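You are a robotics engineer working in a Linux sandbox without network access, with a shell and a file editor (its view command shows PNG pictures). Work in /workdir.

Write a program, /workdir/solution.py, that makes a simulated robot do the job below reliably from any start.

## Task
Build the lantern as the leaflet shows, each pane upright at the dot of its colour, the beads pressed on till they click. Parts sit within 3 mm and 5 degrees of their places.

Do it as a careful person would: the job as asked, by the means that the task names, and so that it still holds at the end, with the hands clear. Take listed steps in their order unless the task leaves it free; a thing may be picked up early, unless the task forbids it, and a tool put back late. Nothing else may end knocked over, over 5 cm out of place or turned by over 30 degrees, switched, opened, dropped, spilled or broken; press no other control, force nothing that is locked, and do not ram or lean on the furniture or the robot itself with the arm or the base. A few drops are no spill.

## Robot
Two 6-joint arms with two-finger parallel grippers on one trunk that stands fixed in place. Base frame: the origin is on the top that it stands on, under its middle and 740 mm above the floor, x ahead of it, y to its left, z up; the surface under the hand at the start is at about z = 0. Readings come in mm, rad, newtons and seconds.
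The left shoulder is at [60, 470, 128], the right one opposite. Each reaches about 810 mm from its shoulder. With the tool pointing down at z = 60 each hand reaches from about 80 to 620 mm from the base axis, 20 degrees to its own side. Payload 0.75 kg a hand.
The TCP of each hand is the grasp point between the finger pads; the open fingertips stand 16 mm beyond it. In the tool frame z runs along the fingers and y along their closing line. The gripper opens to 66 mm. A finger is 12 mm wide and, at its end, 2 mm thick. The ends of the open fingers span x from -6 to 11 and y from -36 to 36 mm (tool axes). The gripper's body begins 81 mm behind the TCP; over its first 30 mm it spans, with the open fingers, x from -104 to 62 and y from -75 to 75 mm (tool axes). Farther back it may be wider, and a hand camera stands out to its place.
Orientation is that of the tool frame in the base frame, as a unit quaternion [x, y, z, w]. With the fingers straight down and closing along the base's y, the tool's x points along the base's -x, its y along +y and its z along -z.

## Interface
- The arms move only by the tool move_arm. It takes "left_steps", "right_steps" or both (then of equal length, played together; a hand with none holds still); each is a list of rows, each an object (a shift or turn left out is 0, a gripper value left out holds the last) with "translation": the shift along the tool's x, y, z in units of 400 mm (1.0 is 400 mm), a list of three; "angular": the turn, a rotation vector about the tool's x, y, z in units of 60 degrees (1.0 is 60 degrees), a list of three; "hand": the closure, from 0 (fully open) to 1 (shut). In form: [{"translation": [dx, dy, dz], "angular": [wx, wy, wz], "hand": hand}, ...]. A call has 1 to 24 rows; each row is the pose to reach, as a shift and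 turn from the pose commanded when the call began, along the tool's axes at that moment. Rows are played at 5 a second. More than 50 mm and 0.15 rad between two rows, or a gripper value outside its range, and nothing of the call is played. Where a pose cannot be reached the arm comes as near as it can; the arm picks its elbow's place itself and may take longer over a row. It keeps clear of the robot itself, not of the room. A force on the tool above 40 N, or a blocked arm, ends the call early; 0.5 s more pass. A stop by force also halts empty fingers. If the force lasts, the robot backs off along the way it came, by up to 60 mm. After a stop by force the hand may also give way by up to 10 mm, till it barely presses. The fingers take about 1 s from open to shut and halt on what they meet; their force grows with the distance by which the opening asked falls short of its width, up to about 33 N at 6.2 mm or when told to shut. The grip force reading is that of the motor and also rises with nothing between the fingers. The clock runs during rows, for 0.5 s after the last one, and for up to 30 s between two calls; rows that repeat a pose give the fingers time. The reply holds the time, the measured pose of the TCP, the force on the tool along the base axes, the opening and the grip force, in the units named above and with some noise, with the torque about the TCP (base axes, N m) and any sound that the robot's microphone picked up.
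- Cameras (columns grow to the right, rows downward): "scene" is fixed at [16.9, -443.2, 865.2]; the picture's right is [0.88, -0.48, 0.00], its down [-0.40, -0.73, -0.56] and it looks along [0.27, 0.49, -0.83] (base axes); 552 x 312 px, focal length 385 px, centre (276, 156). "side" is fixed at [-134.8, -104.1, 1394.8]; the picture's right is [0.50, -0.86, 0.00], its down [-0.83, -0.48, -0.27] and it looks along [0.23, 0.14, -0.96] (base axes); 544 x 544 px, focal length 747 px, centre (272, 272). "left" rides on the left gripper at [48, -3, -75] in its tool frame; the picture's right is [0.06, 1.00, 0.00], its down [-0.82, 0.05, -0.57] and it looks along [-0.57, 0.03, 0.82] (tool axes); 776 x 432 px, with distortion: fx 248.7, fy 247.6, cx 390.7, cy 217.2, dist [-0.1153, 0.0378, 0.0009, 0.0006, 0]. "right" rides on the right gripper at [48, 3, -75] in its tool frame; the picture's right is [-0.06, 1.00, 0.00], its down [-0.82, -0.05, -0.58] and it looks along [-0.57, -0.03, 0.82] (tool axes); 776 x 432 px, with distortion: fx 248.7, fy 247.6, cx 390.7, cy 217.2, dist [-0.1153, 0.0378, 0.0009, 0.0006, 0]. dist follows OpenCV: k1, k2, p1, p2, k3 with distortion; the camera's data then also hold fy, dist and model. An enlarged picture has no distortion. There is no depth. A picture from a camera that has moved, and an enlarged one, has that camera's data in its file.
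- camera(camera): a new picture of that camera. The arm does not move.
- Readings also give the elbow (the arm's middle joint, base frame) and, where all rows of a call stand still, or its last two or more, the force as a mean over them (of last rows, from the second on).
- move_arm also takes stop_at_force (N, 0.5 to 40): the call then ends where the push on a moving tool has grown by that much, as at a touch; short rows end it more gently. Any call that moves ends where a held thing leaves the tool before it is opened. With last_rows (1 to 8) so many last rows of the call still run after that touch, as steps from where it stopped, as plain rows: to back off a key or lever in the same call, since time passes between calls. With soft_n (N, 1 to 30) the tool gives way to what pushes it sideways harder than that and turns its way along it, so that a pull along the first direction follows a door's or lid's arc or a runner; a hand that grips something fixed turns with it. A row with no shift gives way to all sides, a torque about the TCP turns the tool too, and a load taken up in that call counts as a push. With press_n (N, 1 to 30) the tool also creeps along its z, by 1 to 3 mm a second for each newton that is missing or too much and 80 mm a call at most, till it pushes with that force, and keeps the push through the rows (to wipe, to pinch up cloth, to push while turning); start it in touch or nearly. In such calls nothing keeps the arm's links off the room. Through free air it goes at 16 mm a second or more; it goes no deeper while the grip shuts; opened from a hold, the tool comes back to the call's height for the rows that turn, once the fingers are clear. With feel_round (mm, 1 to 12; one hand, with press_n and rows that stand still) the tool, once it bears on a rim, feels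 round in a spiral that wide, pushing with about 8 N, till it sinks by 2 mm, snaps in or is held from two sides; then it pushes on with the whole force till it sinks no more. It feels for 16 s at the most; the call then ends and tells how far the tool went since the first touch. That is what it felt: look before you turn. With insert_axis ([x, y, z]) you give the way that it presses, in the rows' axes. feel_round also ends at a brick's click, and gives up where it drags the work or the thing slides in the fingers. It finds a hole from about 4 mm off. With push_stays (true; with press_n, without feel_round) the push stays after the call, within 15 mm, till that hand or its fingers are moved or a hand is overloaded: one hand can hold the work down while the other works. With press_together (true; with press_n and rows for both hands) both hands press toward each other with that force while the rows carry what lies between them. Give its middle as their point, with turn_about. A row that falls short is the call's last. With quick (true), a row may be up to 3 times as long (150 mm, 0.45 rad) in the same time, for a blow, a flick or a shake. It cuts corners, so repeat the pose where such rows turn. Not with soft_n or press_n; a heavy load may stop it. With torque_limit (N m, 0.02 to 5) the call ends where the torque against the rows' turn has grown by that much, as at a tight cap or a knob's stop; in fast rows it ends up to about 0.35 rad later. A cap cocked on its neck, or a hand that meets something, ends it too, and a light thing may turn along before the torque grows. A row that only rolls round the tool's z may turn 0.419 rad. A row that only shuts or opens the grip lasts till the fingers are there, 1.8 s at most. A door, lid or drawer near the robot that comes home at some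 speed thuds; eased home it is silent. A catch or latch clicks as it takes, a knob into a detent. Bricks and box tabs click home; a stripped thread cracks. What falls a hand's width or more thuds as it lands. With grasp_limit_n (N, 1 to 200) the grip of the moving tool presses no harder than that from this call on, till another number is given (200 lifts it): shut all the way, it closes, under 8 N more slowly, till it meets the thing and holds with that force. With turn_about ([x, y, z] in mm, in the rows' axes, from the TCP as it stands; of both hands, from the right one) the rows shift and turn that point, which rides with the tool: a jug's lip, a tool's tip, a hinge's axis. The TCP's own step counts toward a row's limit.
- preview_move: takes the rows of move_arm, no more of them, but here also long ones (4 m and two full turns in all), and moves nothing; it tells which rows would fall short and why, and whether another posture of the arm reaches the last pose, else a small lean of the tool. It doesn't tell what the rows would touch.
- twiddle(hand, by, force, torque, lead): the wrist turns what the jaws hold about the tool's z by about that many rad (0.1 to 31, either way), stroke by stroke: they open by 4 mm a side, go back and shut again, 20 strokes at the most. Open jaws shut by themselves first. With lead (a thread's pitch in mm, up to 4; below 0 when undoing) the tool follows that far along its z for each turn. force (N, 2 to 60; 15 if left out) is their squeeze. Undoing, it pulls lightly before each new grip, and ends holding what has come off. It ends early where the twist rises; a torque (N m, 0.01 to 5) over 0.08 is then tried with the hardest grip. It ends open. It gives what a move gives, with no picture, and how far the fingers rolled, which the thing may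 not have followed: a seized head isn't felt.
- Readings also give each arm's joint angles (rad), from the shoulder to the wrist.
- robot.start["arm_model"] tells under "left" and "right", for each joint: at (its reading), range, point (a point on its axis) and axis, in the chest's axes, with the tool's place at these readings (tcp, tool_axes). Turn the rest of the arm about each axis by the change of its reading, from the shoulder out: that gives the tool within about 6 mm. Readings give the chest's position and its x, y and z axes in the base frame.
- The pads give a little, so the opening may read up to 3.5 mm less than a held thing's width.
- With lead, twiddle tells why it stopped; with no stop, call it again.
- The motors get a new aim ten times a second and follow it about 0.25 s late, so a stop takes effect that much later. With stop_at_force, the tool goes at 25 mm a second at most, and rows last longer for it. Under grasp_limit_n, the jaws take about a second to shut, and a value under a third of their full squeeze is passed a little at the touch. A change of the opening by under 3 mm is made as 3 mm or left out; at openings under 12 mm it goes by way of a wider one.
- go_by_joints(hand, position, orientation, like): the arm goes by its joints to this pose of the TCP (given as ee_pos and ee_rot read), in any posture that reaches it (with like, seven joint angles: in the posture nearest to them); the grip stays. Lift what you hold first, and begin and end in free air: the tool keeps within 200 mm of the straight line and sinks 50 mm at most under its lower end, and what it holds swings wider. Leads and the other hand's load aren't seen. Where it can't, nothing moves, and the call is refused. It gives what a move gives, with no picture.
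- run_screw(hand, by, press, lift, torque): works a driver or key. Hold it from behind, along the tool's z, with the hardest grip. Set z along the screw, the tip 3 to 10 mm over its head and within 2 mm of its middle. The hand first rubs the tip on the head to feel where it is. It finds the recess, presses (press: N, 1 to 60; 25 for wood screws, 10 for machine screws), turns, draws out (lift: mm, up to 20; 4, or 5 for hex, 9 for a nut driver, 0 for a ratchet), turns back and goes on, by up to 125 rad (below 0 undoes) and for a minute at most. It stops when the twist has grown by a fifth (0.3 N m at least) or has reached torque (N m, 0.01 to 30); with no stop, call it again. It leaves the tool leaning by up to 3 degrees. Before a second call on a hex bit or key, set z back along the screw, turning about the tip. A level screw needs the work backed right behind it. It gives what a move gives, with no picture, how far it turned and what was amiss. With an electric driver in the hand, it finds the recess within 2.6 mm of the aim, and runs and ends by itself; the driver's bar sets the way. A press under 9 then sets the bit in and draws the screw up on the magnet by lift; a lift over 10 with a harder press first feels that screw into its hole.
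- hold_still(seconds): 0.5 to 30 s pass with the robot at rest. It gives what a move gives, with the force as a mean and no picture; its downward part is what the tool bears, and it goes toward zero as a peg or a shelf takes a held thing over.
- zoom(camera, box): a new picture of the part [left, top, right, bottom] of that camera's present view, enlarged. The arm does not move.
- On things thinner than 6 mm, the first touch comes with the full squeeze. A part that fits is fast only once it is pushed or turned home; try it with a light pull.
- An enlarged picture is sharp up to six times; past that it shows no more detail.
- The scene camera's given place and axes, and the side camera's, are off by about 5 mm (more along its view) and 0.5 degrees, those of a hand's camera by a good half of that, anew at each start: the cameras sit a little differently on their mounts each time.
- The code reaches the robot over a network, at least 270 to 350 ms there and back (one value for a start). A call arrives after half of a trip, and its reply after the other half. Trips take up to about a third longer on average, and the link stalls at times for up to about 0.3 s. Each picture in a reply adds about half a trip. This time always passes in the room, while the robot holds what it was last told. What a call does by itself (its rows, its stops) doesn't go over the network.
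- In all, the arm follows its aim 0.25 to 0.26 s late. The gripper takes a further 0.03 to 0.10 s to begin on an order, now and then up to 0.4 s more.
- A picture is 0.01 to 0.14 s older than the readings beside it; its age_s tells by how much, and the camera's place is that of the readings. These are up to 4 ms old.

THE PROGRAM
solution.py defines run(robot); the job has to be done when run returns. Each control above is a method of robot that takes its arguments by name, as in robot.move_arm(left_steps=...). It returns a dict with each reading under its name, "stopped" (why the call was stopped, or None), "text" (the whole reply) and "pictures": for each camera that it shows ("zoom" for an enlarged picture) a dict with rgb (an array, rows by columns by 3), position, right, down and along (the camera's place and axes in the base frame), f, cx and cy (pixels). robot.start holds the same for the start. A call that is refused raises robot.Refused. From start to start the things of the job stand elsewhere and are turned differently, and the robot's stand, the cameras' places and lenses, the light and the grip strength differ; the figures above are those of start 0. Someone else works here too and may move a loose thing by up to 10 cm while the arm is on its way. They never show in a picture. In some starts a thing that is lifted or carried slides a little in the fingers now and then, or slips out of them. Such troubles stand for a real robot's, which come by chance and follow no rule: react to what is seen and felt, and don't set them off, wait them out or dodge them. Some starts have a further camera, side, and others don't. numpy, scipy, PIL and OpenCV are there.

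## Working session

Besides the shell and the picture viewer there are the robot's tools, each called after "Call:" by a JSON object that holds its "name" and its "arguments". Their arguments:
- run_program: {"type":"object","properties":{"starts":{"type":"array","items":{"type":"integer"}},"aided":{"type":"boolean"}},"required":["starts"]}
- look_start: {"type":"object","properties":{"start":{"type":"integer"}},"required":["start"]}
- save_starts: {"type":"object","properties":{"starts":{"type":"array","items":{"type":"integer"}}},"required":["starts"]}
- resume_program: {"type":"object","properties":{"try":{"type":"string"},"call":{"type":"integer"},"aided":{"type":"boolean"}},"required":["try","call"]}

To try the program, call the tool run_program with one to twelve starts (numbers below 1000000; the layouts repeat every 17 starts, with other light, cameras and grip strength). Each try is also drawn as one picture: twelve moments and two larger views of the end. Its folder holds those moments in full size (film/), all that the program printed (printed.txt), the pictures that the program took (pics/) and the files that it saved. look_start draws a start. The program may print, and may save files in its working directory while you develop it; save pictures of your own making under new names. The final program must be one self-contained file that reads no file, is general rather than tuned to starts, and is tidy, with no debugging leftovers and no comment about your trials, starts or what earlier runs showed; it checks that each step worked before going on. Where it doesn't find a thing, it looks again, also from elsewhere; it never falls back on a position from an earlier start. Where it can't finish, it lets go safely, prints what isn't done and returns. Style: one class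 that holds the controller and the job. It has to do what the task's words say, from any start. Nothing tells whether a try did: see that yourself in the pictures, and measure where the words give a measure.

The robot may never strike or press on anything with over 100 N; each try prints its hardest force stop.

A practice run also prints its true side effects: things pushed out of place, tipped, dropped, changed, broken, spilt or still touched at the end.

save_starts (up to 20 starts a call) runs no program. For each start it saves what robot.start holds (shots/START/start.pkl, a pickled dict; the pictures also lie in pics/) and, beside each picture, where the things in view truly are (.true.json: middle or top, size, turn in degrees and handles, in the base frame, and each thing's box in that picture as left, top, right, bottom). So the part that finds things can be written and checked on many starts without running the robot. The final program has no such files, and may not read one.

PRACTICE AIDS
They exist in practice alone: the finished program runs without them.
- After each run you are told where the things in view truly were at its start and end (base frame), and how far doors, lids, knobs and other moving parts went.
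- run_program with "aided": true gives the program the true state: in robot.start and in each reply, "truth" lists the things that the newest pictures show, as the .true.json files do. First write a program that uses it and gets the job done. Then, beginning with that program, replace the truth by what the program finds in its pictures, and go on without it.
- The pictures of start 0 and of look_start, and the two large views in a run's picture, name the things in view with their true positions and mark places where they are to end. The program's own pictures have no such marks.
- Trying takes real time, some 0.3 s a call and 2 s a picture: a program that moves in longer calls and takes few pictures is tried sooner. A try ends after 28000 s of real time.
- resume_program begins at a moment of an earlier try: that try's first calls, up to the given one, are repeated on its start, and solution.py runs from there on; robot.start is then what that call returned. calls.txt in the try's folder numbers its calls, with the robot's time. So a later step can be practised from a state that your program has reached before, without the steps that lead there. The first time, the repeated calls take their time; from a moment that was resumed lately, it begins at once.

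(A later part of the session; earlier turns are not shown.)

```bash
cd /workdir; cat src/c_vision.py
```

```text
from b_shapes import *
#<<<

# ---------------------------------------------------------------- pictures

def camera_pose(picture):
    return frame([picture["right"], picture["down"], picture["along"]], picture["position"])


def make_view(picture, balance=1, camera=None):
    """A picture with its camera's pose and the colour that the table has in it."""
    return SimpleNamespace(rgb=picture["rgb"], balance=np.float32(balance), focal=picture["f"],
                           centre=np.array([picture["cx"], picture["cy"]]), pose=camera_pose(picture),
                           camera=camera, maps={}, tools={}, robot=[])


def table_grey(picture):
    """The colour of the bare table, which is most of what lies between the arms."""
    view = make_view(picture)
    pixels = project(view, np.array(list(itertools.product(range(0, 450, 10), range(-450, 450, 10), [0]))))
    colours = sample(view.rgb, pixels[None, inside(view, pixels)])[0]
    top, low = colours.max(axis=1), colours.min(axis=1)
    return np.median(colours[(top > 60) & (top - low < 0.25 * top)], axis=0)


def colour_map(view, colour, level=0):
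    """How much each pixel looks like this colour, from 0 to 255, in a picture halved level times."""
    if (colour, level) in view.maps:
        return view.maps[colour, level]
    if level:
        likeness = cv2.pyrDown(colour_map(view, colour, level - 1))
    elif colour == "dot":
        likeness = np.max([colour_map(view, name) for name in PANE_COLOURS], axis=0)
    else:
        middle, play = COLOURS[colour][:2]
        pale, vivid, dark, bright = np.log(np.float32(COLOURS[colour][2:]))
        smooth = cv2.GaussianBlur(view.rgb / view.balance, (0, 0), 0.8)
        hue, *others = cv2.split(cv2.cvtColor(smooth, cv2.COLOR_RGB2HSV))
        saturation, value = np.log(others[0] + 0.003), np.log(others[1] + 0.003)
        margins = [(play - np.abs(np.abs(np.abs(hue - middle) - 180) - 180)) / 6,
                   np.minimum(saturation - pale, vivid - saturation) / 0.35,
                   np.minimum(value - dark, bright - value) / 0.45]
        likeness = (255 * np.clip(0.5 + np.minimum.reduce(margins), 0, 1)).astype(np.uint8)
    view.maps[colour, level] = likeness
    return likeness


def project(view, points):
    local = apply(inv(view.pose), points)
    return view.centre + view.focal * local[..., :2] / np.maximum(local[..., 2:], 1.0)


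def inside(view, pixels, rim=4):
    return np.all((pixels > rim) & (pixels < np.array(view.rgb.shape[1::-1]) - rim), axis=-1)


def sample(image, pixels):
    """An image's values at a two-dimensional array of pixel places."""
    places = (pixels - 0.5).astype(np.float32)
    return np.float32(cv2.remap(image, places, None, cv2.INTER_LINEAR, borderMode=cv2.BORDER_REPLICATE))


def hidden(points, eye, pose, boxes, own=False):
    """Which points these boxes hide from the eye. A box doesn't hide its own skin."""
    back = inv(pose)
    start = apply(back, points)[:, None]
    way = apply(back, eye) - start + 1e-9
    cuts = (boxes[:, 0] + 0.3 - start) / way, (boxes[:, 1] - 0.3 - start) / way
    hit = np.maximum(np.minimum(*cuts).max(axis=2), 0) < np.minimum(np.maximum(*cuts).min(axis=2), 1)
    if own:
        hit &= ~np.all((start > boxes[:, 0] - 0.3) & (start < boxes[:, 1] + 0.3), axis=2)
    return hit.any(axis=1)


def pose_of(thing, tools=None):
    """Where a thing is. It stands on the table, rides on another thing or is in a hand."""
    if thing.parent is None:
        return thing.local
    return (tools[thing.parent] if thing.parent in HANDS else pose_of(thing.parent, tools)) @ thing.local


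def thinned(items, most):
    return items[np.linspace(0, len(items) - 1, min(len(items), most)).astype(int)]


def outline(view, thing, scene, most=300):
    """Points along those edges of a thing that the view should show."""
    pose, eye, rows = pose_of(thing, view.tools), view.pose[:3, 3], thing.shape.edges
    sight = apply(inv(pose), eye) - rows[:, :3]
    front, other = np.sum(sight * rows[:, 6:9], axis=1) > 0, np.sum(sight * rows[:, 9:12], axis=1) > 0
    index = np.flatnonzero(np.where(rows[:, 15] > 0, front | other, front ^ other))
    ends = project(view, apply(pose, rows[index, :6].reshape(-1, 2, 3)))
    lengths = np.minimum(np.linalg.norm(ends[:, 1] - ends[:, 0], axis=1), 1200) / 3 + 1e-9
    places = np.interp(np.arange(0.5, lengths.sum()), np.r_[0, np.cumsum(lengths)], np.arange(len(index) + 1))
    index, part = index[places.astype(int)], places[:, None] % 1
    points = apply(pose, rows[index, :3] * (1 - part) + rows[index, 3:6] * part)
    keep = thinned(np.flatnonzero(inside(view, project(view, points))), 3 * most // 2)
    keep = keep[~hidden(points[keep], eye, pose, thing.shape.boxes, own=True)]
    for solid in view.robot + [(pose_of(t, view.tools), t.shape.boxes) for t in scene if t is not thing]:
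        keep = keep[~hidden(points[keep], eye, *solid)]
    keep = thinned(keep, 3 * most // 4)
    index, points = index[keep], points[keep]
    pixels = project(view, points)
    along = unit(project(view, points + 0.1 * unit(rows[index, 3:6] - rows[index, :3]) @ pose[:3, :3].T) - pixels)
    normals = along[:, ::-1] * (-1, 1)
    outward = np.sum(normals * (project(view, points + 0.1 * rows[index, 12:15] @ pose[:3, :3].T) - pixels), axis=1)
    painted = np.all(rows[index, 6:9] == rows[index, 9:12], axis=1)
    return SimpleNamespace(view=view, thing=thing, points=points, pixels=pixels,
                           normals=normals * np.where(outward < 0, -1, 1)[:, None], colours=thing.shape.colours[index],
                           outer=((front ^ other)[index] | painted) & np.any(rows[index, 12:15] != 0, axis=1))


def colour_step(line, moves, level, reach):
    """How much of their colour lies inside and outside the points of an outline, for each of
    several ways to move them. The picture is halved level times."""
    pixels = (line.pixels + moves - 0.5) / 2 ** level + 0.5
    sides = np.zeros((2,) + moves.shape[:2])
    for colour in np.unique(line.colours):
        image, rows = colour_map(line.view, colour, level), line.colours == colour
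        sides[:, :, rows] = [sample(image, pixels[:, rows] + side * reach * line.normals[rows]) for side in (-1, 1)]
    return sides / 255


def edge_candidates(line, reach, count=3):
    """The offsets in pixels of the clearest edges across each point, and how well each would do."""
    steps = np.arange(-reach - 3, reach + 3.1, 0.5)
    across = line.pixels[:, None] + steps[:, None] * line.normals[:, None]
    along = line.normals[:, None, ::-1] * (-1, 1)
    profile = np.mean([sample(line.view.rgb, across + side * along) for side in (-1.5, 0, 1.5)], axis=0)
    profile /= line.view.balance
    slope = np.linalg.norm(gaussian_filter1d(profile, 1.4, axis=1, order=1), axis=2)
    slope /= profile.mean(axis=2) + 0.3
    middle = slope[:, 1:-1]
    peaks = middle * ((middle > slope[:, :-2]) & (middle >= slope[:, 2:]) & (np.abs(steps[1:-1]) <= reach))
    best = np.argsort(-peaks, axis=1)[:, :count]
    before, peak, after = (np.take_along_axis(slope, best + i, axis=1) for i in range(3))
    offsets = steps[best + 1] + 0.25 * np.clip((before - after) / np.minimum(before - 2 * peak + after, -1e-9), -1, 1)
    within = colour_step(line, offsets.T[..., None] * line.normals, 0, 2.5)[0].T
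    return offsets, np.clip(np.take_along_axis(peaks, best, axis=1) / 0.025 - 0.2, 0, 1) * (0.25 + 0.75 * within)


# ---------------------------------------------------------------- fitting

WRIST = 200.0       # from the TCP back to the point that the hand turns about


def loose(subject, play, moved=np.eye(4)):
    """An unknown: a thing, a view or a hand whose pose may be off by a play, and which may have been
    moved already. A play is six standard deviations, of shifts and turns in the carrier's axes."""
    return SimpleNamespace(subject=subject, play=play, moved=untwist(moved) / np.maximum(play, 1e-9))


def is_view(subject):
    return hasattr(subject, "rgb")


def rides_on(thing, carrier):
    return thing is carrier or (thing.parent not in (None,) + HANDS and rides_on(thing.parent, carrier))


def pivot(subject, view):
    """The frame in which a play is meant."""
    if is_view(subject):
        return subject.pose
    if subject in HANDS:
        return view.tools[subject] @ shift(z=-WRIST)
    carrier = pose_of(subject, view.tools) @ inv(subject.local)
    return carrier if subject.parent in HANDS else carrier @ shift(*subject.local[:3, 3])


def nudge(unknown, step, views):
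    """Moves an unknown by a step in units of its play."""
    subject = unknown.subject
    unknown.moved = unknown.moved + step
    for view in views if subject in HANDS else views[:1]:
        about = pivot(subject, view)
        move = about @ twist(step * unknown.play) @ inv(about)
        if is_view(subject):
            subject.pose = move @ subject.pose
        elif subject in HANDS:
            view.tools[subject] = move @ view.tools[subject]
            view.pose = move @ view.pose if view.camera == subject else view.pose
        else:
            pose = pose_of(subject, view.tools)
            subject.local = subject.local @ inv(pose) @ move @ pose


def sense(subject, line):
    """Whether an outline moves with something (1), against it (-1) or not at all."""
    if subject in HANDS:
        return (line.thing.parent == subject) - (line.view.camera == subject)
    return -1 if subject is line.view else int(rides_on(line.thing, subject))


def pixel_slopes(line, unknowns):
    """How the pixels of an outline move with each unknown, per unit of its play."""
    slopes = np.zeros((len(line.points), 2, len(unknowns), 6))
    for i, unknown in enumerate(unknowns):
        if sense(unknown.subject, line):
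            about = pivot(unknown.subject, line.view)
            axes = about[:3, :3].T[:, None] * sense(unknown.subject, line)
            turned = np.cross(axes, line.points - about[:3, 3])
            moves = np.concatenate([np.broadcast_to(axes, turned.shape), turned]) * unknown.play[:, None, None]
            slopes[:, :, i] = np.moveaxis(project(line.view, line.points + 1e-3 * moves) - line.pixels, 0, -1) * 1e3
    return slopes.reshape(len(line.points), 2, 6 * len(unknowns))


def outlines(views, carriers, scene, most):
    """The outlines of some things and of what rides on them."""
    things = [t for t in scene if any(rides_on(t, carrier) for carrier in carriers)]
    lines = [outline(view, thing, scene, most) for view in views for thing in things]
    return [line for line in lines if line.outer.sum() > 3]


def seek(views, unknown, scene, width=1.0, things=None):
    """Moves one unknown, within its play times width, to where its outlines, or those of these
    things, best part the colours. Returns how well they then do, from 0 to 1."""
    lines = [line for line in outlines(views, things or [unknown.subject], scene, 120) if sense(unknown.subject, line)]
    if not lines:
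        return 0.0
    slopes = [pixel_slopes(line, [unknown]) * width for line in lines]
    across = np.vstack([np.einsum("np,npk->nk", line.normals, s) for line, s in zip(lines, slopes)])
    spread, ways = np.linalg.eigh(across.T @ across / len(across))
    spread = np.sqrt(np.maximum(spread, 1e-9))
    rng = np.random.default_rng(0)
    tries = np.vstack([np.zeros(6), rng.normal(0, 1.3, (900, 6))])
    top = int(np.clip(np.log2(spread[-1] / 3), 1, 4))
    for level in [top] + list(range(top, 0, -1)) + [1]:
        gain = sum(np.subtract(*colour_step(line, np.moveaxis(s @ tries.T, -1, 0), level, 1.2)) @ line.outer
                   for line, s in zip(lines, slopes)) / sum(line.outer.sum() for line in lines)
        order = np.argsort(0.003 * np.sum(tries ** 2, axis=1) - gain)
        best = tries[order[:12]]
        jitter = rng.normal(size=(300, 6)) * np.minimum(0.5, 0.6 * 2 ** level / spread) * rng.uniform(0.2, 1, (300, 1))
        tries = np.vstack([best, best[np.arange(300) % 12] + jitter @ ways.T])
    nudge(unknown, best[0] * width, views)
    return float(gain[order[0]])


def refine(views, unknowns, scene, things=None, firm=1.0, reaches=(6, 3, 2)):
    """Fits the unknowns to the edges in the views, holding them by firm times their play to where
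    they began. Returns, for each thing, the share of its outline that was found and the number of
    points looked at."""
    shares = collections.defaultdict(lambda: (0.0, 0))
    for reach in reaches:
        lines = outlines(views, things or [unknown.subject for unknown in unknowns], scene, 300)
        if not lines:
            return shares
        slopes = np.vstack([np.einsum("np,npk->nk", line.normals, pixel_slopes(line, unknowns)) for line in lines])
        offsets, merits = map(np.vstack, zip(*(edge_candidates(line, reach) for line in lines)))
        moved = np.concatenate([unknown.moved for unknown in unknowns])
        step, rows = np.zeros_like(moved), np.arange(len(slopes))
        for scale in np.geomspace(reach, max(0.6, reach / 4), 6):
            weights = merits * np.exp(-0.5 * ((offsets - (slopes @ step)[:, None]) / scale) ** 2)
            choice = weights.argmax(axis=1)
            weighted = slopes.T * weights[rows, choice] * (firm / max(1.0, scale)) ** 2
            step = np.linalg.solve(weighted @ slopes + np.eye(len(step)), weighted @ offsets[rows, choice] - moved)
        for unknown, six in zip(unknowns, step.reshape(-1, 6)):
            nudge(unknown, six, views)
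    found = (merits * (np.abs(offsets - (slopes @ step)[:, None]) < 1.2)).max(axis=1) > 0.35
    owners = np.concatenate([np.where(line.outer, id(line.thing), 0) for line in lines])
    shares.update({owner: (found[owners == owner].mean(), np.sum(owners == owner)) for owner in set(owners)})
    return shares


def fit(views, unknown, scene, widths, things=None):
    """Seeks one unknown at these widths in turn and then refines it. Returns how well it parts the
    colours, and what refine returns."""
    gains = [seek(views, unknown, scene, width, things) for width in widths]
    return gains[-1], refine(views, [loose(unknown.subject, unknown.play * widths[-1])], scene, things)


# ---------------------------------------------------------------- finding things on the table

CELL = 4.0
GRID_FROM, GRID_SIZE = np.array([-260.0, -760.0]), (270, 380)


def evidence(views, colour, z, known):
    """A map of the plane at height z: how much the views agree on this colour there."""
    if (colour, z) not in known:
        total = weight = 0
        rows, columns = np.ogrid[:GRID_SIZE[1], :GRID_SIZE[0]]
        flags = cv2.INTER_LINEAR | cv2.WARP_INVERSE_MAP
        for view in views:
            rays = inv(view.pose)[:3] @ [[CELL, 0, GRID_FROM[0]], [0, CELL, GRID_FROM[1]], [0, 0, z], [0, 0, 1]]
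            lens = np.array([[view.focal, 0, view.centre[0] - 0.5], [0, view.focal, view.centre[1] - 0.5], [0, 0, 1]])
            ahead = rays[2, 0] * columns + rays[2, 1] * rows + rays[2, 2] > 50
            found, free = (cv2.warpPerspective(image, lens @ rays, GRID_SIZE, flags=flags) / 255
                           for image in (colour_map(view, colour), 255 - colour_map(view, "robot")))
            total, weight = total + found * ahead, weight + np.maximum(found, free) * ahead
        known[colour, z] = (total / (weight + 0.2 + 0.08 * len(views))).astype(np.float32)
    return known[colour, z]


def likely_places(views, form, known, scene):
    """Poses for a shape on the table, the likeliest first, that leave room for what is in the
    scene by the time that each is asked for."""
    turns = turn(Z, np.arange(0, 360 / form.symmetry, 15 if form.symmetry > 1 else 10) * DEG)
    scores = np.zeros((len(turns),) + GRID_SIZE[::-1], np.float32)
    for score, turned in zip(scores, turns):
        for weight, colour, points in form.signs:
            for x, y, z in apply(turned, points):
                found, moved = evidence(views, colour, round(z), known), np.c_[np.eye(2), (-x / CELL, -y / CELL)]
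                score += weight / len(points) * cv2.warpAffine(found, moved, GRID_SIZE)
    best, radius = scores.max(axis=0), np.abs(form.boxes[0, :, :2]).min()
    while True:
        for thing in scene:
            if thing.parent is None:
                foot = cv2.convexHull(np.int32((apply(thing.local, thing.shape.cloud)[:, :2] - GRID_FROM) / CELL + 0.5))
                cv2.fillConvexPoly(best, foot, -9)
                cv2.polylines(best, [foot], True, -9, int(1.2 * radius / CELL) + 1)
        row, column = np.unravel_index(best.argmax(), best.shape)
        cv2.circle(best, (int(column), int(row)), int(max(20, 0.8 * np.abs(form.boxes[0, :, :2]).max()) / CELL), -9, -1)
        yield shift(*GRID_FROM + CELL * np.array([column, row])) @ turns[scores[:, row, column].argmax()]
```

```bash
cd /workdir; cp /tmp/solution_v1.py solution.py; ls /tmp/*.pkl | head -30; cat dev/recal.py; cat dev/stub.py; grep -n "COLOURS" -A16 src/b_shapes.py | head -50
```

```text
/tmp/all.pkl
/tmp/cal_054_start136.pkl
/tmp/cal_055_start136.pkl
/tmp/reg_new.pkl
/tmp/reg_old.pkl
"""Replays the calibration of a run from its pictures."""
import sys; sys.path.insert(0,'/workdir/dev')
from replay import *
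from fake import Fake
import re as RE
cv2.setNumThreads(1)
def load(run,attempt=0):
    S=int(run.split('start')[1]); F=Fake(S%17); d=f'/workdir/runs/{run}/pics/'
    L=Lantern(F)
    for n in ('left','right','scene'):
        p=json.load(open(d+f'000_{n}.json')); p['rgb']=cv2.imread(d+f'000_{n}.png')[...,::-1].copy(); L.balance[n]=table_grey(p)
    ck=glob.glob(f'/workdir/runs/{run}/ck_*survey.pkl')
    if ck: K=pickle.load(open(ck[0],'rb')); L.nominal=K['nominal']; L.balance=K['balance']; L.was=K
    elif os.path.exists(f'/workdir/shots/{S}'): L=Lantern(Fake(S))
    L.arms={h:corrected_arm(L.nominal[h],0*ERROR_PLAY) for h in HANDS}
    fs=sorted(glob.glob(d+'*_zoom.json'),key=lambda f:int(RE.search(r'(\d+)_zoom',f)[1]))[27*attempt:27*attempt+27]
    cams=['scene']+['left']*3+['right']*3+['left']*10+['right']*10; shots=[]
    park={h:arm_angles(L.arms[h],shift(L.arms[h].root[0,3]+230,L.arms[h].root[1,3],350)@turn(Y,np.pi)) for h in HANDS}
    for f,c in zip(fs,cams):
        p=json.load(open(f)); p['rgb']=cv2.imread(f[:-4]+'png')[...,::-1].copy(); a=dict(park)
        if c in HANDS: a[c]=arm_angles(L.nominal[c],camera_pose(p)@inv(L.nominal[c].camera))
        shots.append(SimpleNamespace(camera=c,picture=p,gaps=dict(left=66,right=66),angles=a))
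    L.base=L.find_base(shots[:7]); L.scene=[L.base]
    close=[shots[k+i] for k in (7,17) for i in (0,2,3,4,5,7,8,9)]
    return L,shots,close
def sheet(L,close,play,out):
    ims=[]
    for s in close:
        v0=L.view(s); v0.robot=[]; last={}
        orig=M.refine
        def spy(views,*a,**k): r=orig(views,*a,**k); last.update(v=views[0],r=r); return r
        M.refine=spy; ok=L.sight_base(s,play); M.refine=orig
        im=draw(last['v'],[L.base]); 
        for x,y in outline(v0,L.base,[L.base]).pixels: cv2.circle(im,(int(x),int(y)),1,(0,0,255),-1)
        d=untwist(inv(v0.pose)@last['v'].pose); im=cv2.resize(im,(400,225),interpolation=cv2.INTER_AREA)
        cv2.putText(im,f"{s.camera[0]} {last['r'][id(L.base)][0]:.2f} {d[:3].round()} {np.degrees(d[3:]).round(1)}",(2,14),0,.42,(0,255,255) if ok else (0,0,255),1); ims.append(im)
    cv2.imwrite(out,np.vstack([np.hstack(ims[i:i+4]) for i in range(0,16,4)]))
if __name__=='__main__':
    L,shots,close=load(sys.argv[1]); print(W(L.base.local),L.balance); sheet(L,close,play_of(8,3.2),sys.argv[2])
import sys; sys.path[:0]=['/workdir/src','/workdir/dev']
import f_job as M, wrap as Wr
def run(robot):
    Wr.make(M)(robot).build()
13:PANE_COLOURS = ("green", "blue", "red", "yellow")
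14-
15-# Hue and its play in degrees, then the ranges of saturation and of brightness (the table's is 1).
16:COLOURS = {
17-    "white": (45, 32, 0.045, 0.24, 0.95, 99.0),
18-    "paper": (45, 45, 0.025, 0.15, 0.85, 99.0),
19-    "cream": (44, 12, 0.10, 0.29, 0.45, 99.0),
20-    "ivory": (45, 25, 0.05, 0.29, 0.45, 99.0),
21-    "wood": (33, 6, 0.30, 0.68, 0.36, 99.0),
22-    "brown": (22, 9, 0.22, 0.66, 0.12, 1.00),
23-    "orange": (19, 9, 0.56, 9.0, 0.45, 99.0),
24-    "amber": (19, 10, 0.50, 9.0, 0.15, 99.0),
25-    "teal": (172, 16, 0.35, 9.0, 0.20, 99.0),
26-    "green": (118, 38, 0.20, 9.0, 0.20, 99.0),
27-    "blue": (222, 28, 0.22, 9.0, 0.20, 99.0),
28-    "red": (3, 17, 0.40, 9.0, 0.35, 99.0),
29-    "yellow": (42, 9, 0.56, 9.0, 0.40, 99.0),
30-    "robot": (0, 360, 1e-6, 0.32, 0.001, 0.32),
31-    "table": (0, 360, 1e-6, 0.14, 0.30, 2.20),
32-}
```

```bash
cd /workdir; cat src/a_head.py; sed -n 1,420p src/f_job.py
```

```text
"""Builds the lantern of the leaflet with two arms.

Lengths are in mm and angles in rad. Poses are 4 x 4 matrices in a frame that lies on the table
and nearly matches the robot's base frame. A thing's own frame is at the middle of its foot.
"""
import collections
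import contextlib
import functools
import itertools
import re
from types import SimpleNamespace

import cv2
import numpy as np
from scipy.ndimage import gaussian_filter1d
from scipy.optimize import least_squares
from scipy.sparse.csgraph import dijkstra
from scipy.spatial import cKDTree
from scipy.spatial.transform import Rotation

HANDS = ("left", "right")
OTHER = {"left": "right", "right": "left"}
X, Y, Z = 0, 1, 2
DEG = np.pi / 180
QUARTER = np.pi / 2
CORNERS = ((1, 1), (-1, 1), (-1, -1), (1, -1))


# ---------------------------------------------------------------- poses

def shift(x=0.0, y=0.0, z=0.0):
    """The pose (or poses, for arrays) of a plain shift."""
    by = np.stack(np.broadcast_arrays(x, y, z), axis=-1)
    pose = np.tile(np.eye(4), by.shape[:-1] + (1, 1))
    pose[..., :3, 3] = by
    return pose


def turn(axis, angle):
    """The pose (or poses, for an array) of a turn about X, Y or Z."""
    pose = np.tile(np.eye(4), np.shape(angle) + (1, 1))
    i, j = (axis + 1) % 3, (axis + 2) % 3
    pose[..., i, i] = pose[..., j, j] = np.cos(angle)
    pose[..., j, i] = np.sin(angle)
    pose[..., i, j] = -np.sin(angle)
    return pose


def frame(axes, origin):
    """The pose with these three axes, made square, at this origin."""
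    pose = shift(*origin)
    pose[:3, :3] = Rotation.from_matrix(np.transpose(axes)).as_matrix()
    return pose


def twist(six):
    """The pose of a shift and a rotation vector."""
    pose = shift(*six[:3])
    pose[:3, :3] = Rotation.from_rotvec(six[3:]).as_matrix()
    return pose


def untwist(pose):
    return np.r_[pose[:3, 3], Rotation.from_matrix(pose[:3, :3]).as_rotvec()]


def inv(pose):
    return np.linalg.inv(pose)


def apply(pose, points):
    """Points carried by a pose, or by each of several poses."""
    moved = np.atleast_2d(points) @ np.swapaxes(pose[..., :3, :3], -1, -2) + pose[..., None, :3, 3]
    return moved[..., 0, :] if np.ndim(points) == 1 else moved


def unit(vectors):
    return vectors / (np.linalg.norm(vectors, axis=-1, keepdims=True) + 1e-12)


# ---------------------------------------------------------------- arms
# An arm's six angles: bearing, rise of the upper arm, bend of the elbow, roll of the forearm,
# pitch of the wrist and roll of the tool. The elbow is kept up and the wrist pitched down.

def arm_frames(arm, angles):
    """The frames of the upper arm, the forearm and the tool."""
    a = np.moveaxis(np.asarray(angles, float), -1, 0)
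    upper = arm.root @ turn(Z, a[0]) @ turn(Y, -a[1])
    fore = upper @ shift(arm.links[0]) @ turn(Y, -a[2])
    wrist = fore @ shift(arm.links[1]) @ turn(X, a[3]) @ turn(Y, a[4]) @ turn(X, a[5])
    return upper, fore, wrist @ shift(arm.links[2]) @ turn(Y, QUARTER)


def tool_pose(arm, angles):
    return arm_frames(arm, angles)[2]


def arm_angles(arm, poses):
    """The angles that give these tool poses; NaN where they are too far away."""
    first, second, third = arm.links
    wrist = inv(arm.root) @ poses @ turn(Y, -QUARTER) @ shift(-third)
    x, y, z = np.moveaxis(wrist[..., :3, 3], -1, 0)
    with np.errstate(invalid="ignore"):
        bend = -np.arccos((x * x + y * y + z * z - first ** 2 - second ** 2) / (2 * first * second))
    bearing = np.arctan2(y, x)
    rise = np.arctan2(z, np.hypot(x, y)) - np.arctan2(second * np.sin(bend), first + second * np.cos(bend))
    rest = turn(Y, rise + bend) @ turn(Z, -bearing) @ wrist
    return np.stack([bearing, rise, bend, np.arctan2(rest[..., 1, 0], -rest[..., 2, 0]),
                     np.arccos(np.clip(rest[..., 0, 0], -1, 1)),
                     np.arctan2(rest[..., 0, 1], rest[..., 0, 2])], axis=-1)


def nominal_arm(start, hand):
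    """Shoulder, link lengths and ranges from the robot's own model."""
    model = start["arm_model"][hand]
    chest = frame(start["chest axes"], start["chest position"])
    joints = [0, 1, 3, 4, 5, 6]
    shoulder, elbow, wrist, tcp = apply(chest, np.array([model["point"][i] for i in (1, 3, 5)] + [model["tcp"]]))
    arm = SimpleNamespace(root=shift(*shoulder),
                          links=np.linalg.norm([elbow - shoulder, wrist - elbow, tcp - wrist], axis=1))
    angles = arm_angles(arm, chest @ frame(model["tool_axes"], model["tcp"]))
    back = inv(tool_pose(arm, angles))
    axes = np.array([untwist(tool_pose(arm, angles + 0.1 * step) @ back)[3:] for step in np.eye(6)])
    signs = np.sign(np.sum(axes * (np.array(model["axis"])[joints] @ chest[:3, :3].T), axis=1))
    spans = np.array(model["range"])[joints] - np.array(model["at"])[joints, None]
    arm.low, arm.high = np.sort(angles[:, None] + signs[:, None] * spans, axis=1).T
    return arm
from e_body import *
#<<<

# ---------------------------------------------------------------- the job

ROOM = 25.0         # kept round the arm and its load on the way
HOVER = 140.0       # the height of a part's foot when it is brought over the base
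LIFT = 35.0         # how far a part goes straight up from the table
RELEASE = 14.0      # how far the fingers open to let a part go
FLAT = np.array([1, 1, 0, 0, 0, 1.0])                   # the play of a thing that stands on the table
FINEST = 3.5        # pixels to a mm, at most, in an enlarged picture
VIEW_PLAY = np.array([1.0] * 3 + [0.3 * DEG] * 3)
PANE_PLAY = np.array([1.5, 1.5, 0, 0, 1.5 * DEG, 0])    # in its slot of the block
LYING = shift(z=12) @ turn(Y, QUARTER) @ shift(z=-45)   # a post on its side
STOCK = {"leaflet": 1, "block": 1, "roof": 1, "post": 4, "light": 1, "bead": 4}
# The share of a part's outline that must be found for the part to count as seen.
LEAST = {"light": 0.45, "post": 0.5, "pane": 0.5, "roof": 0.5, "bead": 0.25}
# The widths of the searches that are made for a part at each degree of doubt about where it is.
SEARCHES = {0.25: (0.5,), 1: (1, 0.4), 5: (3, 1, 0.4)}
# How high above its seat a part's foot comes free of what it slides on or into.
ENTRY = {"light": 5.0, "post": ROD_TIP - DECK, "pane": POST_TOP - DECK,
         "roof": ROD_TIP - POST_TOP, "bead": ROD_TIP - ROOF_TOP}
# How hard, in N, a part may be pushed before it has entered its seat.
TOUCH = {"light": 5, "post": 5, "pane": 5, "roof": 5, "bead": 10}
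# How far above its seat a part may be let go.
LOOSE = {"light": 3.4, "post": 8.0, "pane": 8.0, "roof": 4.0, "bead": 4.0}


def play_of(length, angle):
    return np.array([length] * 3 + [angle * DEG] * 3)


def new_thing(kind, form, local, parent=None):
    return SimpleNamespace(kind=kind, hold=kind, shape=form, local=local, parent=parent, rest=np.eye(4),
                           colour=None, seated=False, likeness=1.0, misses=0)


def corners(thing, tools=None):
    boxes = thing.shape.boxes
    return apply(pose_of(thing, tools), skin([(boxes[:, 0].min(axis=0), boxes[:, 1].max(axis=0))], 999))


class Lantern:
    """Drives both arms, keeps track of the parts and puts them together."""

    def __init__(self, robot):
        self.robot, self.reply = robot, robot.start
        self.lenses = {name: robot.start["pictures"][name] for name in HANDS + ("scene",)}
        self.balance = {name: table_grey(lens) for name, lens in self.lenses.items()}
        self.nominal = {hand: nominal_arm(robot.start, hand) for hand in HANDS}
        for hand, arm in self.nominal.items():
            arm.camera = inv(self.reading(hand)) @ camera_pose(self.lenses[hand])
        self.arms = {hand: corrected_arm(self.nominal[hand], 0 * ERROR_PLAY) for hand in HANDS}
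        self.drives = {hand: SimpleNamespace() for hand in HANDS}
        for hand in HANDS:
            self.lose_aim(hand)
        self.fixtures = np.vstack([MAST] + [FOOT + (*arm.root[:2, 3], 0) for arm in self.nominal.values()])
        self.fixture_cloud = skin(self.fixtures, 14)
        self.floor = 260.0      # nothing goes lower till the table has been looked over
        self.scene, self.base, self.dots, self.table, self.eases = [], None, {}, None, {}
        self.snaps, self.troubles = 0, (RuntimeError, ValueError, robot.Refused)
        self.barred = {hand: [] for hand in HANDS}      # postures that an arm has failed at
        self.duds = []                                  # spots where a close look found nothing
        self.rng = np.random.default_rng(0)

    # ------------------------------------------------------------ readings

    def call(self, control, **arguments):
        """Uses one of the robot's controls, and counts the beads that are heard to snap on or pop off."""
        reply = getattr(self.robot, control)(**arguments)
        heard = " ".join(re.findall("heard:.*", reply["text"]))
        self.snaps += len(re.findall("snap|click", heard)) - heard.count("pop")
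        return reply

    def reading(self, hand):
        pose = shift(*self.reply[hand + "_ee_pos"])
        pose[:3, :3] = Rotation.from_quat(self.reply[hand + "_ee_rot"]).as_matrix()
        return pose

    def angles(self, hand):
        return arm_angles(self.nominal[hand], self.reading(hand)) + self.arms[hand].offsets

    def tool(self, hand):
        return tool_pose(self.arms[hand], self.angles(hand))

    def tools(self):
        return {hand: self.tool(hand) for hand in HANDS}

    def gap(self, hand):
        return self.reply[hand + "_finger_gap"]

    def load(self, hand):
        return next((thing for thing in self.scene if thing.parent == hand), None)

    # ------------------------------------------------------------ moving

    def lose_aim(self, hand):
        """Goes on from the reading, where the pose that the robot aims at isn't known."""
        vars(self.drives[hand]).update(aim=self.reading(hand), goal=self.angles(hand), lead=-sag(self.angles(hand)),
                                       slack=np.zeros(6), known=False)

    def correct(self, hand, by):
        """Takes an arm's angles to be by so much larger than they were thought to be."""
        self.arms[hand].offsets = self.arms[hand].offsets + by
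        self.drives[hand].goal = self.drives[hand].goal + by

    def renew_aim(self, hand):
        """Gives the robot a known pose to aim at."""
        drive = self.drives[hand]
        angles = self.angles(hand)
        pose = tool_pose(self.nominal[hand], angles + sag(angles) - self.arms[hand].offsets)
        try:
            self.reply = self.call("go_by_joints", hand=hand, position=pose[:3, 3].tolist(),
                                   orientation=Rotation.from_matrix(pose[:3, :3]).as_quat().tolist(),
                                   like=self.reply[hand + "_joint angles"])
        except self.robot.Refused:
            return
        self.lose_aim(hand)
        if not self.reply["stopped"]:
            drive.aim, drive.known, drive.lead = pose, True, np.zeros(6)

    def play(self, hand, path, gap=None, push=0.0, **limits):
        """Sends an arm through these angles, each a little ahead for friction, and by push. Returns
        whether it went all the way."""
        drive, aims = self.drives[hand], [self.drives[hand].aim]
        if not np.isfinite(path).all():
            raise RuntimeError("a pose is out of reach")
        for angles in path:
            drive.slack = np.clip(drive.slack + 6 * (angles - drive.goal), -FRICTION, FRICTION)
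            drive.goal = angles
            ahead = angles + sag(angles) + drive.lead + drive.slack + push
            aims.extend(between(aims[-1], tool_pose(self.nominal[hand], ahead - self.arms[hand].offsets), 48, 340))
        closure = {} if gap is None else {"hand": 1 - gap / OPEN}
        for first in range(1, len(aims), 24):
            moves = [untwist(inv(drive.aim) @ aim) for aim in aims[first:first + 24]]
            rows = [{"translation": (move[:3] / 400).tolist(), "angular": (move[3:] / (60 * DEG)).tolist(), **closure}
                    for move in moves]
            self.reply = self.call("move_arm", **{hand + "_steps": rows}, **limits)
            drive.aim = aims[first + len(rows) - 1]
            if "out of reach" in self.reply["text"]:
                self.barred[hand].append(drive.goal)
            if "out of reach" in self.reply["text"] or self.reply["stopped"]:
                self.lose_aim(hand)
                return False
        return True

    def set_gap(self, hand, gap):
        self.play(hand, [self.drives[hand].goal] * 2, gap)

    def shut_on(self, hand, thing):
        """Shuts the fingers as hard as a thing bears. Returns whether they hold it."""
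        self.play(hand, [self.drives[hand].goal] * 2, 0, grasp_limit_n=GRIPS[thing.hold].squeeze)
        return self.holds(hand, thing)

    def slide(self, hand, pose, step=8.0, push=0.0):
        """Moves the tool in a straight line, by so many mm a row."""
        arm = self.arms[hand]
        poses = between(tool_pose(arm, self.drives[hand].goal), pose, step)
        path = arm_angles(arm, np.concatenate([poses, poses[-1:]]))
        if np.abs(np.diff(np.vstack([self.drives[hand].goal, path]), axis=0)).max() > 0.5:
            raise RuntimeError("the wrist is at its end")
        return self.play(hand, path, push=push)

    def make_up(self, hand, pose, share=0.8):
        """Makes up, in later moves, for a share of what the tool is short of a pose. Returns that."""
        drive, short = self.drives[hand], np.clip(arm_angles(self.arms[hand], pose) - self.angles(hand), -0.02, 0.02)
        drive.lead = np.clip(drive.lead + share * np.nan_to_num(short), -0.04, 0.04)
        return short

    def settle(self, hand, pose, within, tries):
        """Moves the tool to a pose nearby, and makes up for what it falls short till the pads are
        within so many mm. Returns whether nothing held it back."""
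        drive, going = self.drives[hand], self.slide(hand, pose)
        for fade in 0.8 ** np.arange(tries):
            if not going or np.abs(apply(self.tool(hand) - pose, (0, 0, PAD))).max() < within:
                break
            drive.slack = np.clip(drive.slack + 4 * self.make_up(hand, pose, 0.7 * fade) * fade, -FRICTION, FRICTION)
            going = self.play(hand, [drive.goal] * 2)
        return going and np.abs(apply(self.tool(hand) - pose, (0, 0, PAD))).max() < within + 3

    def travel(self, hand, goal, gap=None):
        """Takes an arm to a posture by a free way. The fingers narrow to gap before, or widen to it after."""
        drive = self.drives[hand]
        if not np.isfinite(goal).all():
            raise RuntimeError("a pose is out of reach")
        if gap is not None and gap < self.gap(hand) - 3:
            self.set_gap(hand, gap)
        self.correct(hand, self.arms[hand].usual - self.arms[hand].offsets)
        if not drive.known and self.clearance(hand, self.angles(hand)[None])[0] > 12:
            self.renew_aim(hand)
        for stop in self.route(hand, goal):
            drive.lead = drive.lead * (not drive.known)
            speed = 0.75 if self.load(hand) else 1.0
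            poses = tool_pose(self.arms[hand], np.linspace(drive.goal, stop, 9))
            steps = np.array([untwist(move) for move in inv(poses[:-1]) @ poses[1:]])
            shifted, turned = np.linalg.norm(steps.reshape(-1, 2, 3), axis=2).max(axis=0)
            count = int(8 * max(shifted / 36, turned / 0.11) / speed) + 1
            parts = np.r_[np.arange(1, count + 1) / count, 1][:, None]
            if not self.play(hand, drive.goal + parts * (stop - drive.goal)):
                raise RuntimeError(f"the {hand} arm was stopped on its way")
            if span(self.angles(hand), stop) > 30:
                self.lose_aim(hand)
                self.barred[hand].append(stop)
                raise RuntimeError(f"the {hand} arm didn't get where it was sent")
        if gap is not None and gap > self.gap(hand) + 3:
            self.set_gap(hand, gap)

    def park(self, hand):
        x, y = self.arms[hand].root[:2, 3]
        goal = arm_angles(self.arms[hand], shift(x + 230, y, 350) @ turn(Y, np.pi))
        if span(self.angles(hand), goal) > 30:
            self.travel(hand, goal)

    # ------------------------------------------------------------ keeping clear

    def arm_points(self, hand, angles, gap=None):
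        """Points over an arm and its gripper: as it is, with its load, or empty and open by gap."""
        frames, load = arm_frames(self.arms[hand], angles), self.load(hand)
        parts = list(zip(frames, link_points(round(self.gap(hand) if gap is None else gap))))
        if load and gap is None:
            parts.append((frames[2] @ load.local, load.shape.cloud))
        return np.concatenate([apply(pose, points) for pose, points in parts], axis=-2)

    def obstacles(self, hand, ignore=None, other_arm=True):
        """Search trees of the things and of the other arm, each with the extra room that it needs."""
        things = [t for t in self.scene if t.parent not in HANDS and t is not ignore]
        clouds = [(np.vstack([self.fixture_cloud] + [apply(pose_of(t), t.shape.cloud) for t in things]), 0.0)]
        if other_arm:
            clouds.append((self.arm_points(OTHER[hand], self.angles(OTHER[hand])), 25.0))
        return [(cKDTree(cloud), extra) for cloud, extra in clouds]

    def clearance(self, hand, angles, gap=None, obstacles=None):
        """How near an arm comes to anything in each of these postures, up to a little over ROOM."""
        points, back = self.arm_points(hand, angles, gap), inv(tool_pose(self.arms[hand], angles))
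        links = sum(len(part) for part in link_points(0)[:2])
        room = np.minimum(points[:, links:, 2].min(axis=1) - self.floor, ROOM + 10)
        for tree, extra in obstacles or self.obstacles(hand):
            distances, numbers = tree.query(points, distance_upper_bound=ROOM + 10 + extra)
            nearest = np.take_along_axis(numbers, np.argpartition(distances, 50)[:, :50], axis=1) % tree.n
            inner = box_distance(apply(back, tree.data[nearest]), gripper_boxes(self.gap(hand) if gap is None else gap))
            room = np.minimum(room, np.minimum(distances.min(axis=1), inner) - extra)
        return room

    def allowed(self, hand, angles, spare):
        """Which postures have this much comfort and lie away from those that the arm has failed at."""
        fine = comfort(self.arms[hand], angles) > spare
        for barred in self.barred[hand]:
            fine &= span(angles, barred) > 45
        return fine

    def route(self, hand, goal, room=ROOM):
        """The stops of a short way to a posture that leaves this much room, or else a little less."""
        arm, obstacles = self.arms[hand], self.obstacles(hand)
        ends = np.array([self.drives[hand].goal, goal])
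        at_ends = self.clearance(hand, ends, obstacles=obstacles)

        def free(a, b):
            way = np.linspace(a, b, int(span(a, b) / 22) + 3)[1:-1]
            need = np.minimum((at_ends - 2 + room / 200 * span(way[:, None], ends)).min(axis=1), room)
            return all(np.all(self.clearance(hand, way[i::3], obstacles=obstacles) > need[i::3])
                       for i in range(min(3, len(way))))

        if free(*ends):
            return ends[1:]
        poses = tool_pose(arm, ends)
        near = [arm_angles(arm, moved) for far in (60, 130, 220)
                for moved in (shift(z=far) @ poses, poses @ shift(z=-far))]
        near += [ends + (0, rise, 0, 0, 0, 0) for rise in (0.15, 0.3, 0.5)]
        mixed = ends[0] + self.rng.uniform(0, 1, (60, 6)) * (ends[1] - ends[0])
        mixed += self.rng.normal((0, 0.35, 0, 0, 0, 0), 0.25, (60, 6))
        stops = np.vstack(near + [mixed])
        stops = stops[self.allowed(hand, stops, 0)]
        stops = np.vstack([ends, stops[self.clearance(hand, stops, obstacles=obstacles) > room]])
        lengths, tried = span(stops[:, None], stops) + 120, set()
        lengths[0, 1] = lengths[1, 0] = np.inf
        for _ in range(150):
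            before, way = dijkstra(lengths, indices=1, return_predecessors=True)[1], [0]
            while way[-1] not in (1, -9999):
                way.append(before[way[-1]])
            if way[-1] != 1:
                break
            for leg in zip(way, way[1:]):
                if leg not in tried and not free(*stops[list(leg)]):
                    lengths[leg] = lengths[leg[::-1]] = np.inf
                    break
                tried.add(leg)
            else:
                return stops[way[1:]]
        if room > 10:
            return self.route(hand, goal, 0.6 * room)
        self.barred[hand].append(goal)
        raise RuntimeError(f"the {hand} arm finds no free way")

    # ------------------------------------------------------------ looking

    def snap(self, camera, points=None):
        """An enlarged picture round these points, or of the whole view, with the arms' readings."""
        lens = self.lenses[camera]
        size = np.array(lens["rgb"].shape[1::-1])
        low, high = 0 * size, size
        if points is not None:
            pose = self.tool(camera) @ self.arms[camera].camera if camera in HANDS else camera_pose(lens)
            eye = SimpleNamespace(pose=pose, focal=lens["f"], centre=(lens["cx"], lens["cy"]))
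            pixels = project(eye, points).clip(0, size)
            least = max(1 / 6, lens["f"] / FINEST / np.linalg.norm(points.mean(axis=0) - pose[:3, 3]))
            half = size * np.clip(np.max((np.ptp(pixels, axis=0) * 1.1 + 8) / size), min(least, 1), 1) / 2
            middle = np.clip((pixels.min(axis=0) + pixels.max(axis=0)) / 2, half, size - half)
            low, high = middle - half, middle + half
        part = np.r_[low, high].clip(0, np.tile(size, 2))
        picture = self.call("zoom", camera=camera, box=part.tolist())["pictures"]["zoom"]
        read = {hand: self.reading(hand) for hand in HANDS}
        if camera in HANDS:
            read[camera] = camera_pose(picture) @ inv(self.nominal[camera].camera)
        return SimpleNamespace(camera=camera, picture=picture, gaps={hand: self.gap(hand) for hand in HANDS},
                               angles={hand: arm_angles(self.nominal[hand], read[hand]) for hand in HANDS})

    def view(self, shot):
        """A picture placed by what is now known of the arms."""
        view = make_view(shot.picture, self.balance[shot.camera], shot.camera)
        view.robot = [(np.eye(4), self.fixtures)]
        for hand, arm in self.arms.items():
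            solids = arm_solids(arm, shot.angles[hand] + arm.offsets, shot.gaps[hand])
            view.tools[hand] = solids[2][0]
            if hand == shot.camera:
                view.pose, solids = view.tools[hand] @ arm.camera, [(view.tools[hand], solids[2][1][:-1])]
            view.robot += solids
        return view

    def look(self, camera, points=None):
        return self.view(self.snap(camera, points))

    def viewpoints(self, hand, points, elevations, distances, rolls, aside=22, pans=(0,), ignore=None):
        """Postures from which a hand's camera looks at some points, with the directions of sight and the
        share of the points that nothing hides. The tool is rolled, panned and tilted aside from each."""
        arm, middle = self.arms[hand], points.mean(axis=0)
        grid = np.meshgrid(np.arange(0, 360, 15) * DEG, np.array(elevations) * DEG, distances)
        bearing, elevation, distance = map(np.ravel, grid)
        eyes = shift(*middle) @ turn(Z, bearing) @ turn(Y, QUARTER + elevation) @ shift(z=-distance)
        turns = np.array([turn(Z, roll * DEG) @ turn(X, pan * DEG) for roll in rolls for pan in pans])
        poses = eyes[:, None] @ turns @ turn(Y, aside * DEG) @ shift(*-arm.camera[:3, 3])
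        angles = arm_angles(arm, poses)
        fine = self.allowed(hand, angles, 0.1) & (poses[..., 2, 3] > self.floor + ROOM) & (poses[..., 0, 3] > 0)
        tools, other = self.tools(), OTHER[hand]
        solids = [(np.eye(4), self.fixtures)] + arm_solids(self.arms[other], self.angles(other), self.gap(other))
        solids += [(pose_of(t, tools), t.shape.boxes) for t in self.scene if t is not ignore]
        shown = np.zeros(len(eyes))
        for i in np.flatnonzero(fine.any(axis=1)):
            shown[i] = 1 - np.any([hidden(points, eyes[i, :3, 3], *solid, own=True) for solid in solids], axis=0).mean()
        rows = np.nonzero(fine)[0]
        return angles[fine], eyes[rows, :3, 2], shown[rows]

    def best_free(self, hand, angles, merits):
        """The number of the best of these postures that is free."""
        obstacles = self.obstacles(hand)
        order = np.argsort(span(angles, self.angles(hand)) / 5000 - merits)
        for first in range(0, len(order), 20):
            few = order[first:first + 20]
            few = few[self.clearance(hand, angles[few], None if self.load(hand) else OPEN, obstacles) > ROOM]
            if len(few):
                return few[0]
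        raise RuntimeError(f"the {hand} camera finds no place to look from")

    def go_best(self, hand, angles, merits, tries=3):
        """Takes an arm to the best of these postures that it can get to, and returns the number of that."""
        best = self.best_free(hand, angles, merits)
        try:
            self.travel(hand, angles[best], None if self.load(hand) else OPEN)
        except RuntimeError:
            if tries == 1 or self.reply["stopped"]:
                raise
            return self.go_best(hand, angles, merits - 9 * (span(angles, angles[best]) < 120), tries - 1)
        return best

    def locate(self, thing, views, play, least=0.3):
        """Fits a thing to some views. If it isn't there, it stays as it was and False is returned."""
        before, scene = thing.local, [t for t in self.scene if t is not thing] + [thing]
        gain, shares = fit(views, loose(thing, play), scene, (1, 0.33))
        if len(views) > 1:
            shares = refine(views, [loose(thing, play / 3)] + [loose(view, VIEW_PLAY) for view in views], scene)
        share, count = shares[id(thing)]
        if gain < 0.2 or share < least or count < 15:
            thing.local = before
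        return thing.local is not before

    # ------------------------------------------------------------ getting to know the table

    def look_over(self, hand, wide=0.0):
        """Pictures of a hand's side of the table from high above."""
        side, shots = np.sign(self.arms[hand].root[1, 3]), []
        for x, y in ((400, 420), (145, 220), (380, 30)):
            points = oblong(60, 60, 0, np.array([x, side * y]) + self.rng.uniform(-wide, wide, 2))
            angles, sights, shown = self.viewpoints(hand, points, (50, 65, 80), (470, 540), range(-180, 180, 30), 12)
            with contextlib.suppress(RuntimeError):
                self.go_best(hand, angles, shown - sights[:, 2] + self.rng.uniform(0, wide / 300, len(shown)))
            shots.append(self.snap(hand))
        self.park(hand)
        return shots

    def find_base(self, shots):
        """The base's rough pose, from the picture that shows it best."""
        found = []
        for view in map(self.view, shots):
            base = new_thing("base", base_shape(), next(likely_places([view], base_shape(), {}, [])))
            gain, shares = fit([view], loose(base, FLAT * play_of(10, 7)), [base], (1, 0.4))
            share, count = shares[id(base)]
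            found.append((gain * share * min(count, 100), base))
        return max(found, key=lambda pair: pair[0])[1]

    def look_at_base(self, hand, shots):
        """Close pictures of the base from several sides. Two of the whole view are added to shots."""
        points = corners(self.base)
        angles, _, shown = self.viewpoints(hand, points, (30, 42, 55, 70, 82), (300, 380, 480, 600, 720),
                                           range(-160, 180, 40), 15, (-35, 0, 35), self.base)
        far = np.linalg.norm(tool_pose(self.arms[hand], angles)[:, :3, 3] - points.mean(axis=0), axis=1)
        visited, close = [np.full(6, 9.0)], []
        for count in range(8):
            novelty = np.linalg.norm((angles[:, None] - visited) * (3, 1.5, 1.5, 1, 1, 0.4), axis=2).min(axis=1)
            best = self.go_best(hand, angles, np.minimum(novelty, 2) + 3 * shown - far / 600)
            visited.append(angles[best])
            close.append(self.snap(hand, points + (0.1 + far[best] / 1200) * (points - points.mean(axis=0))))
```

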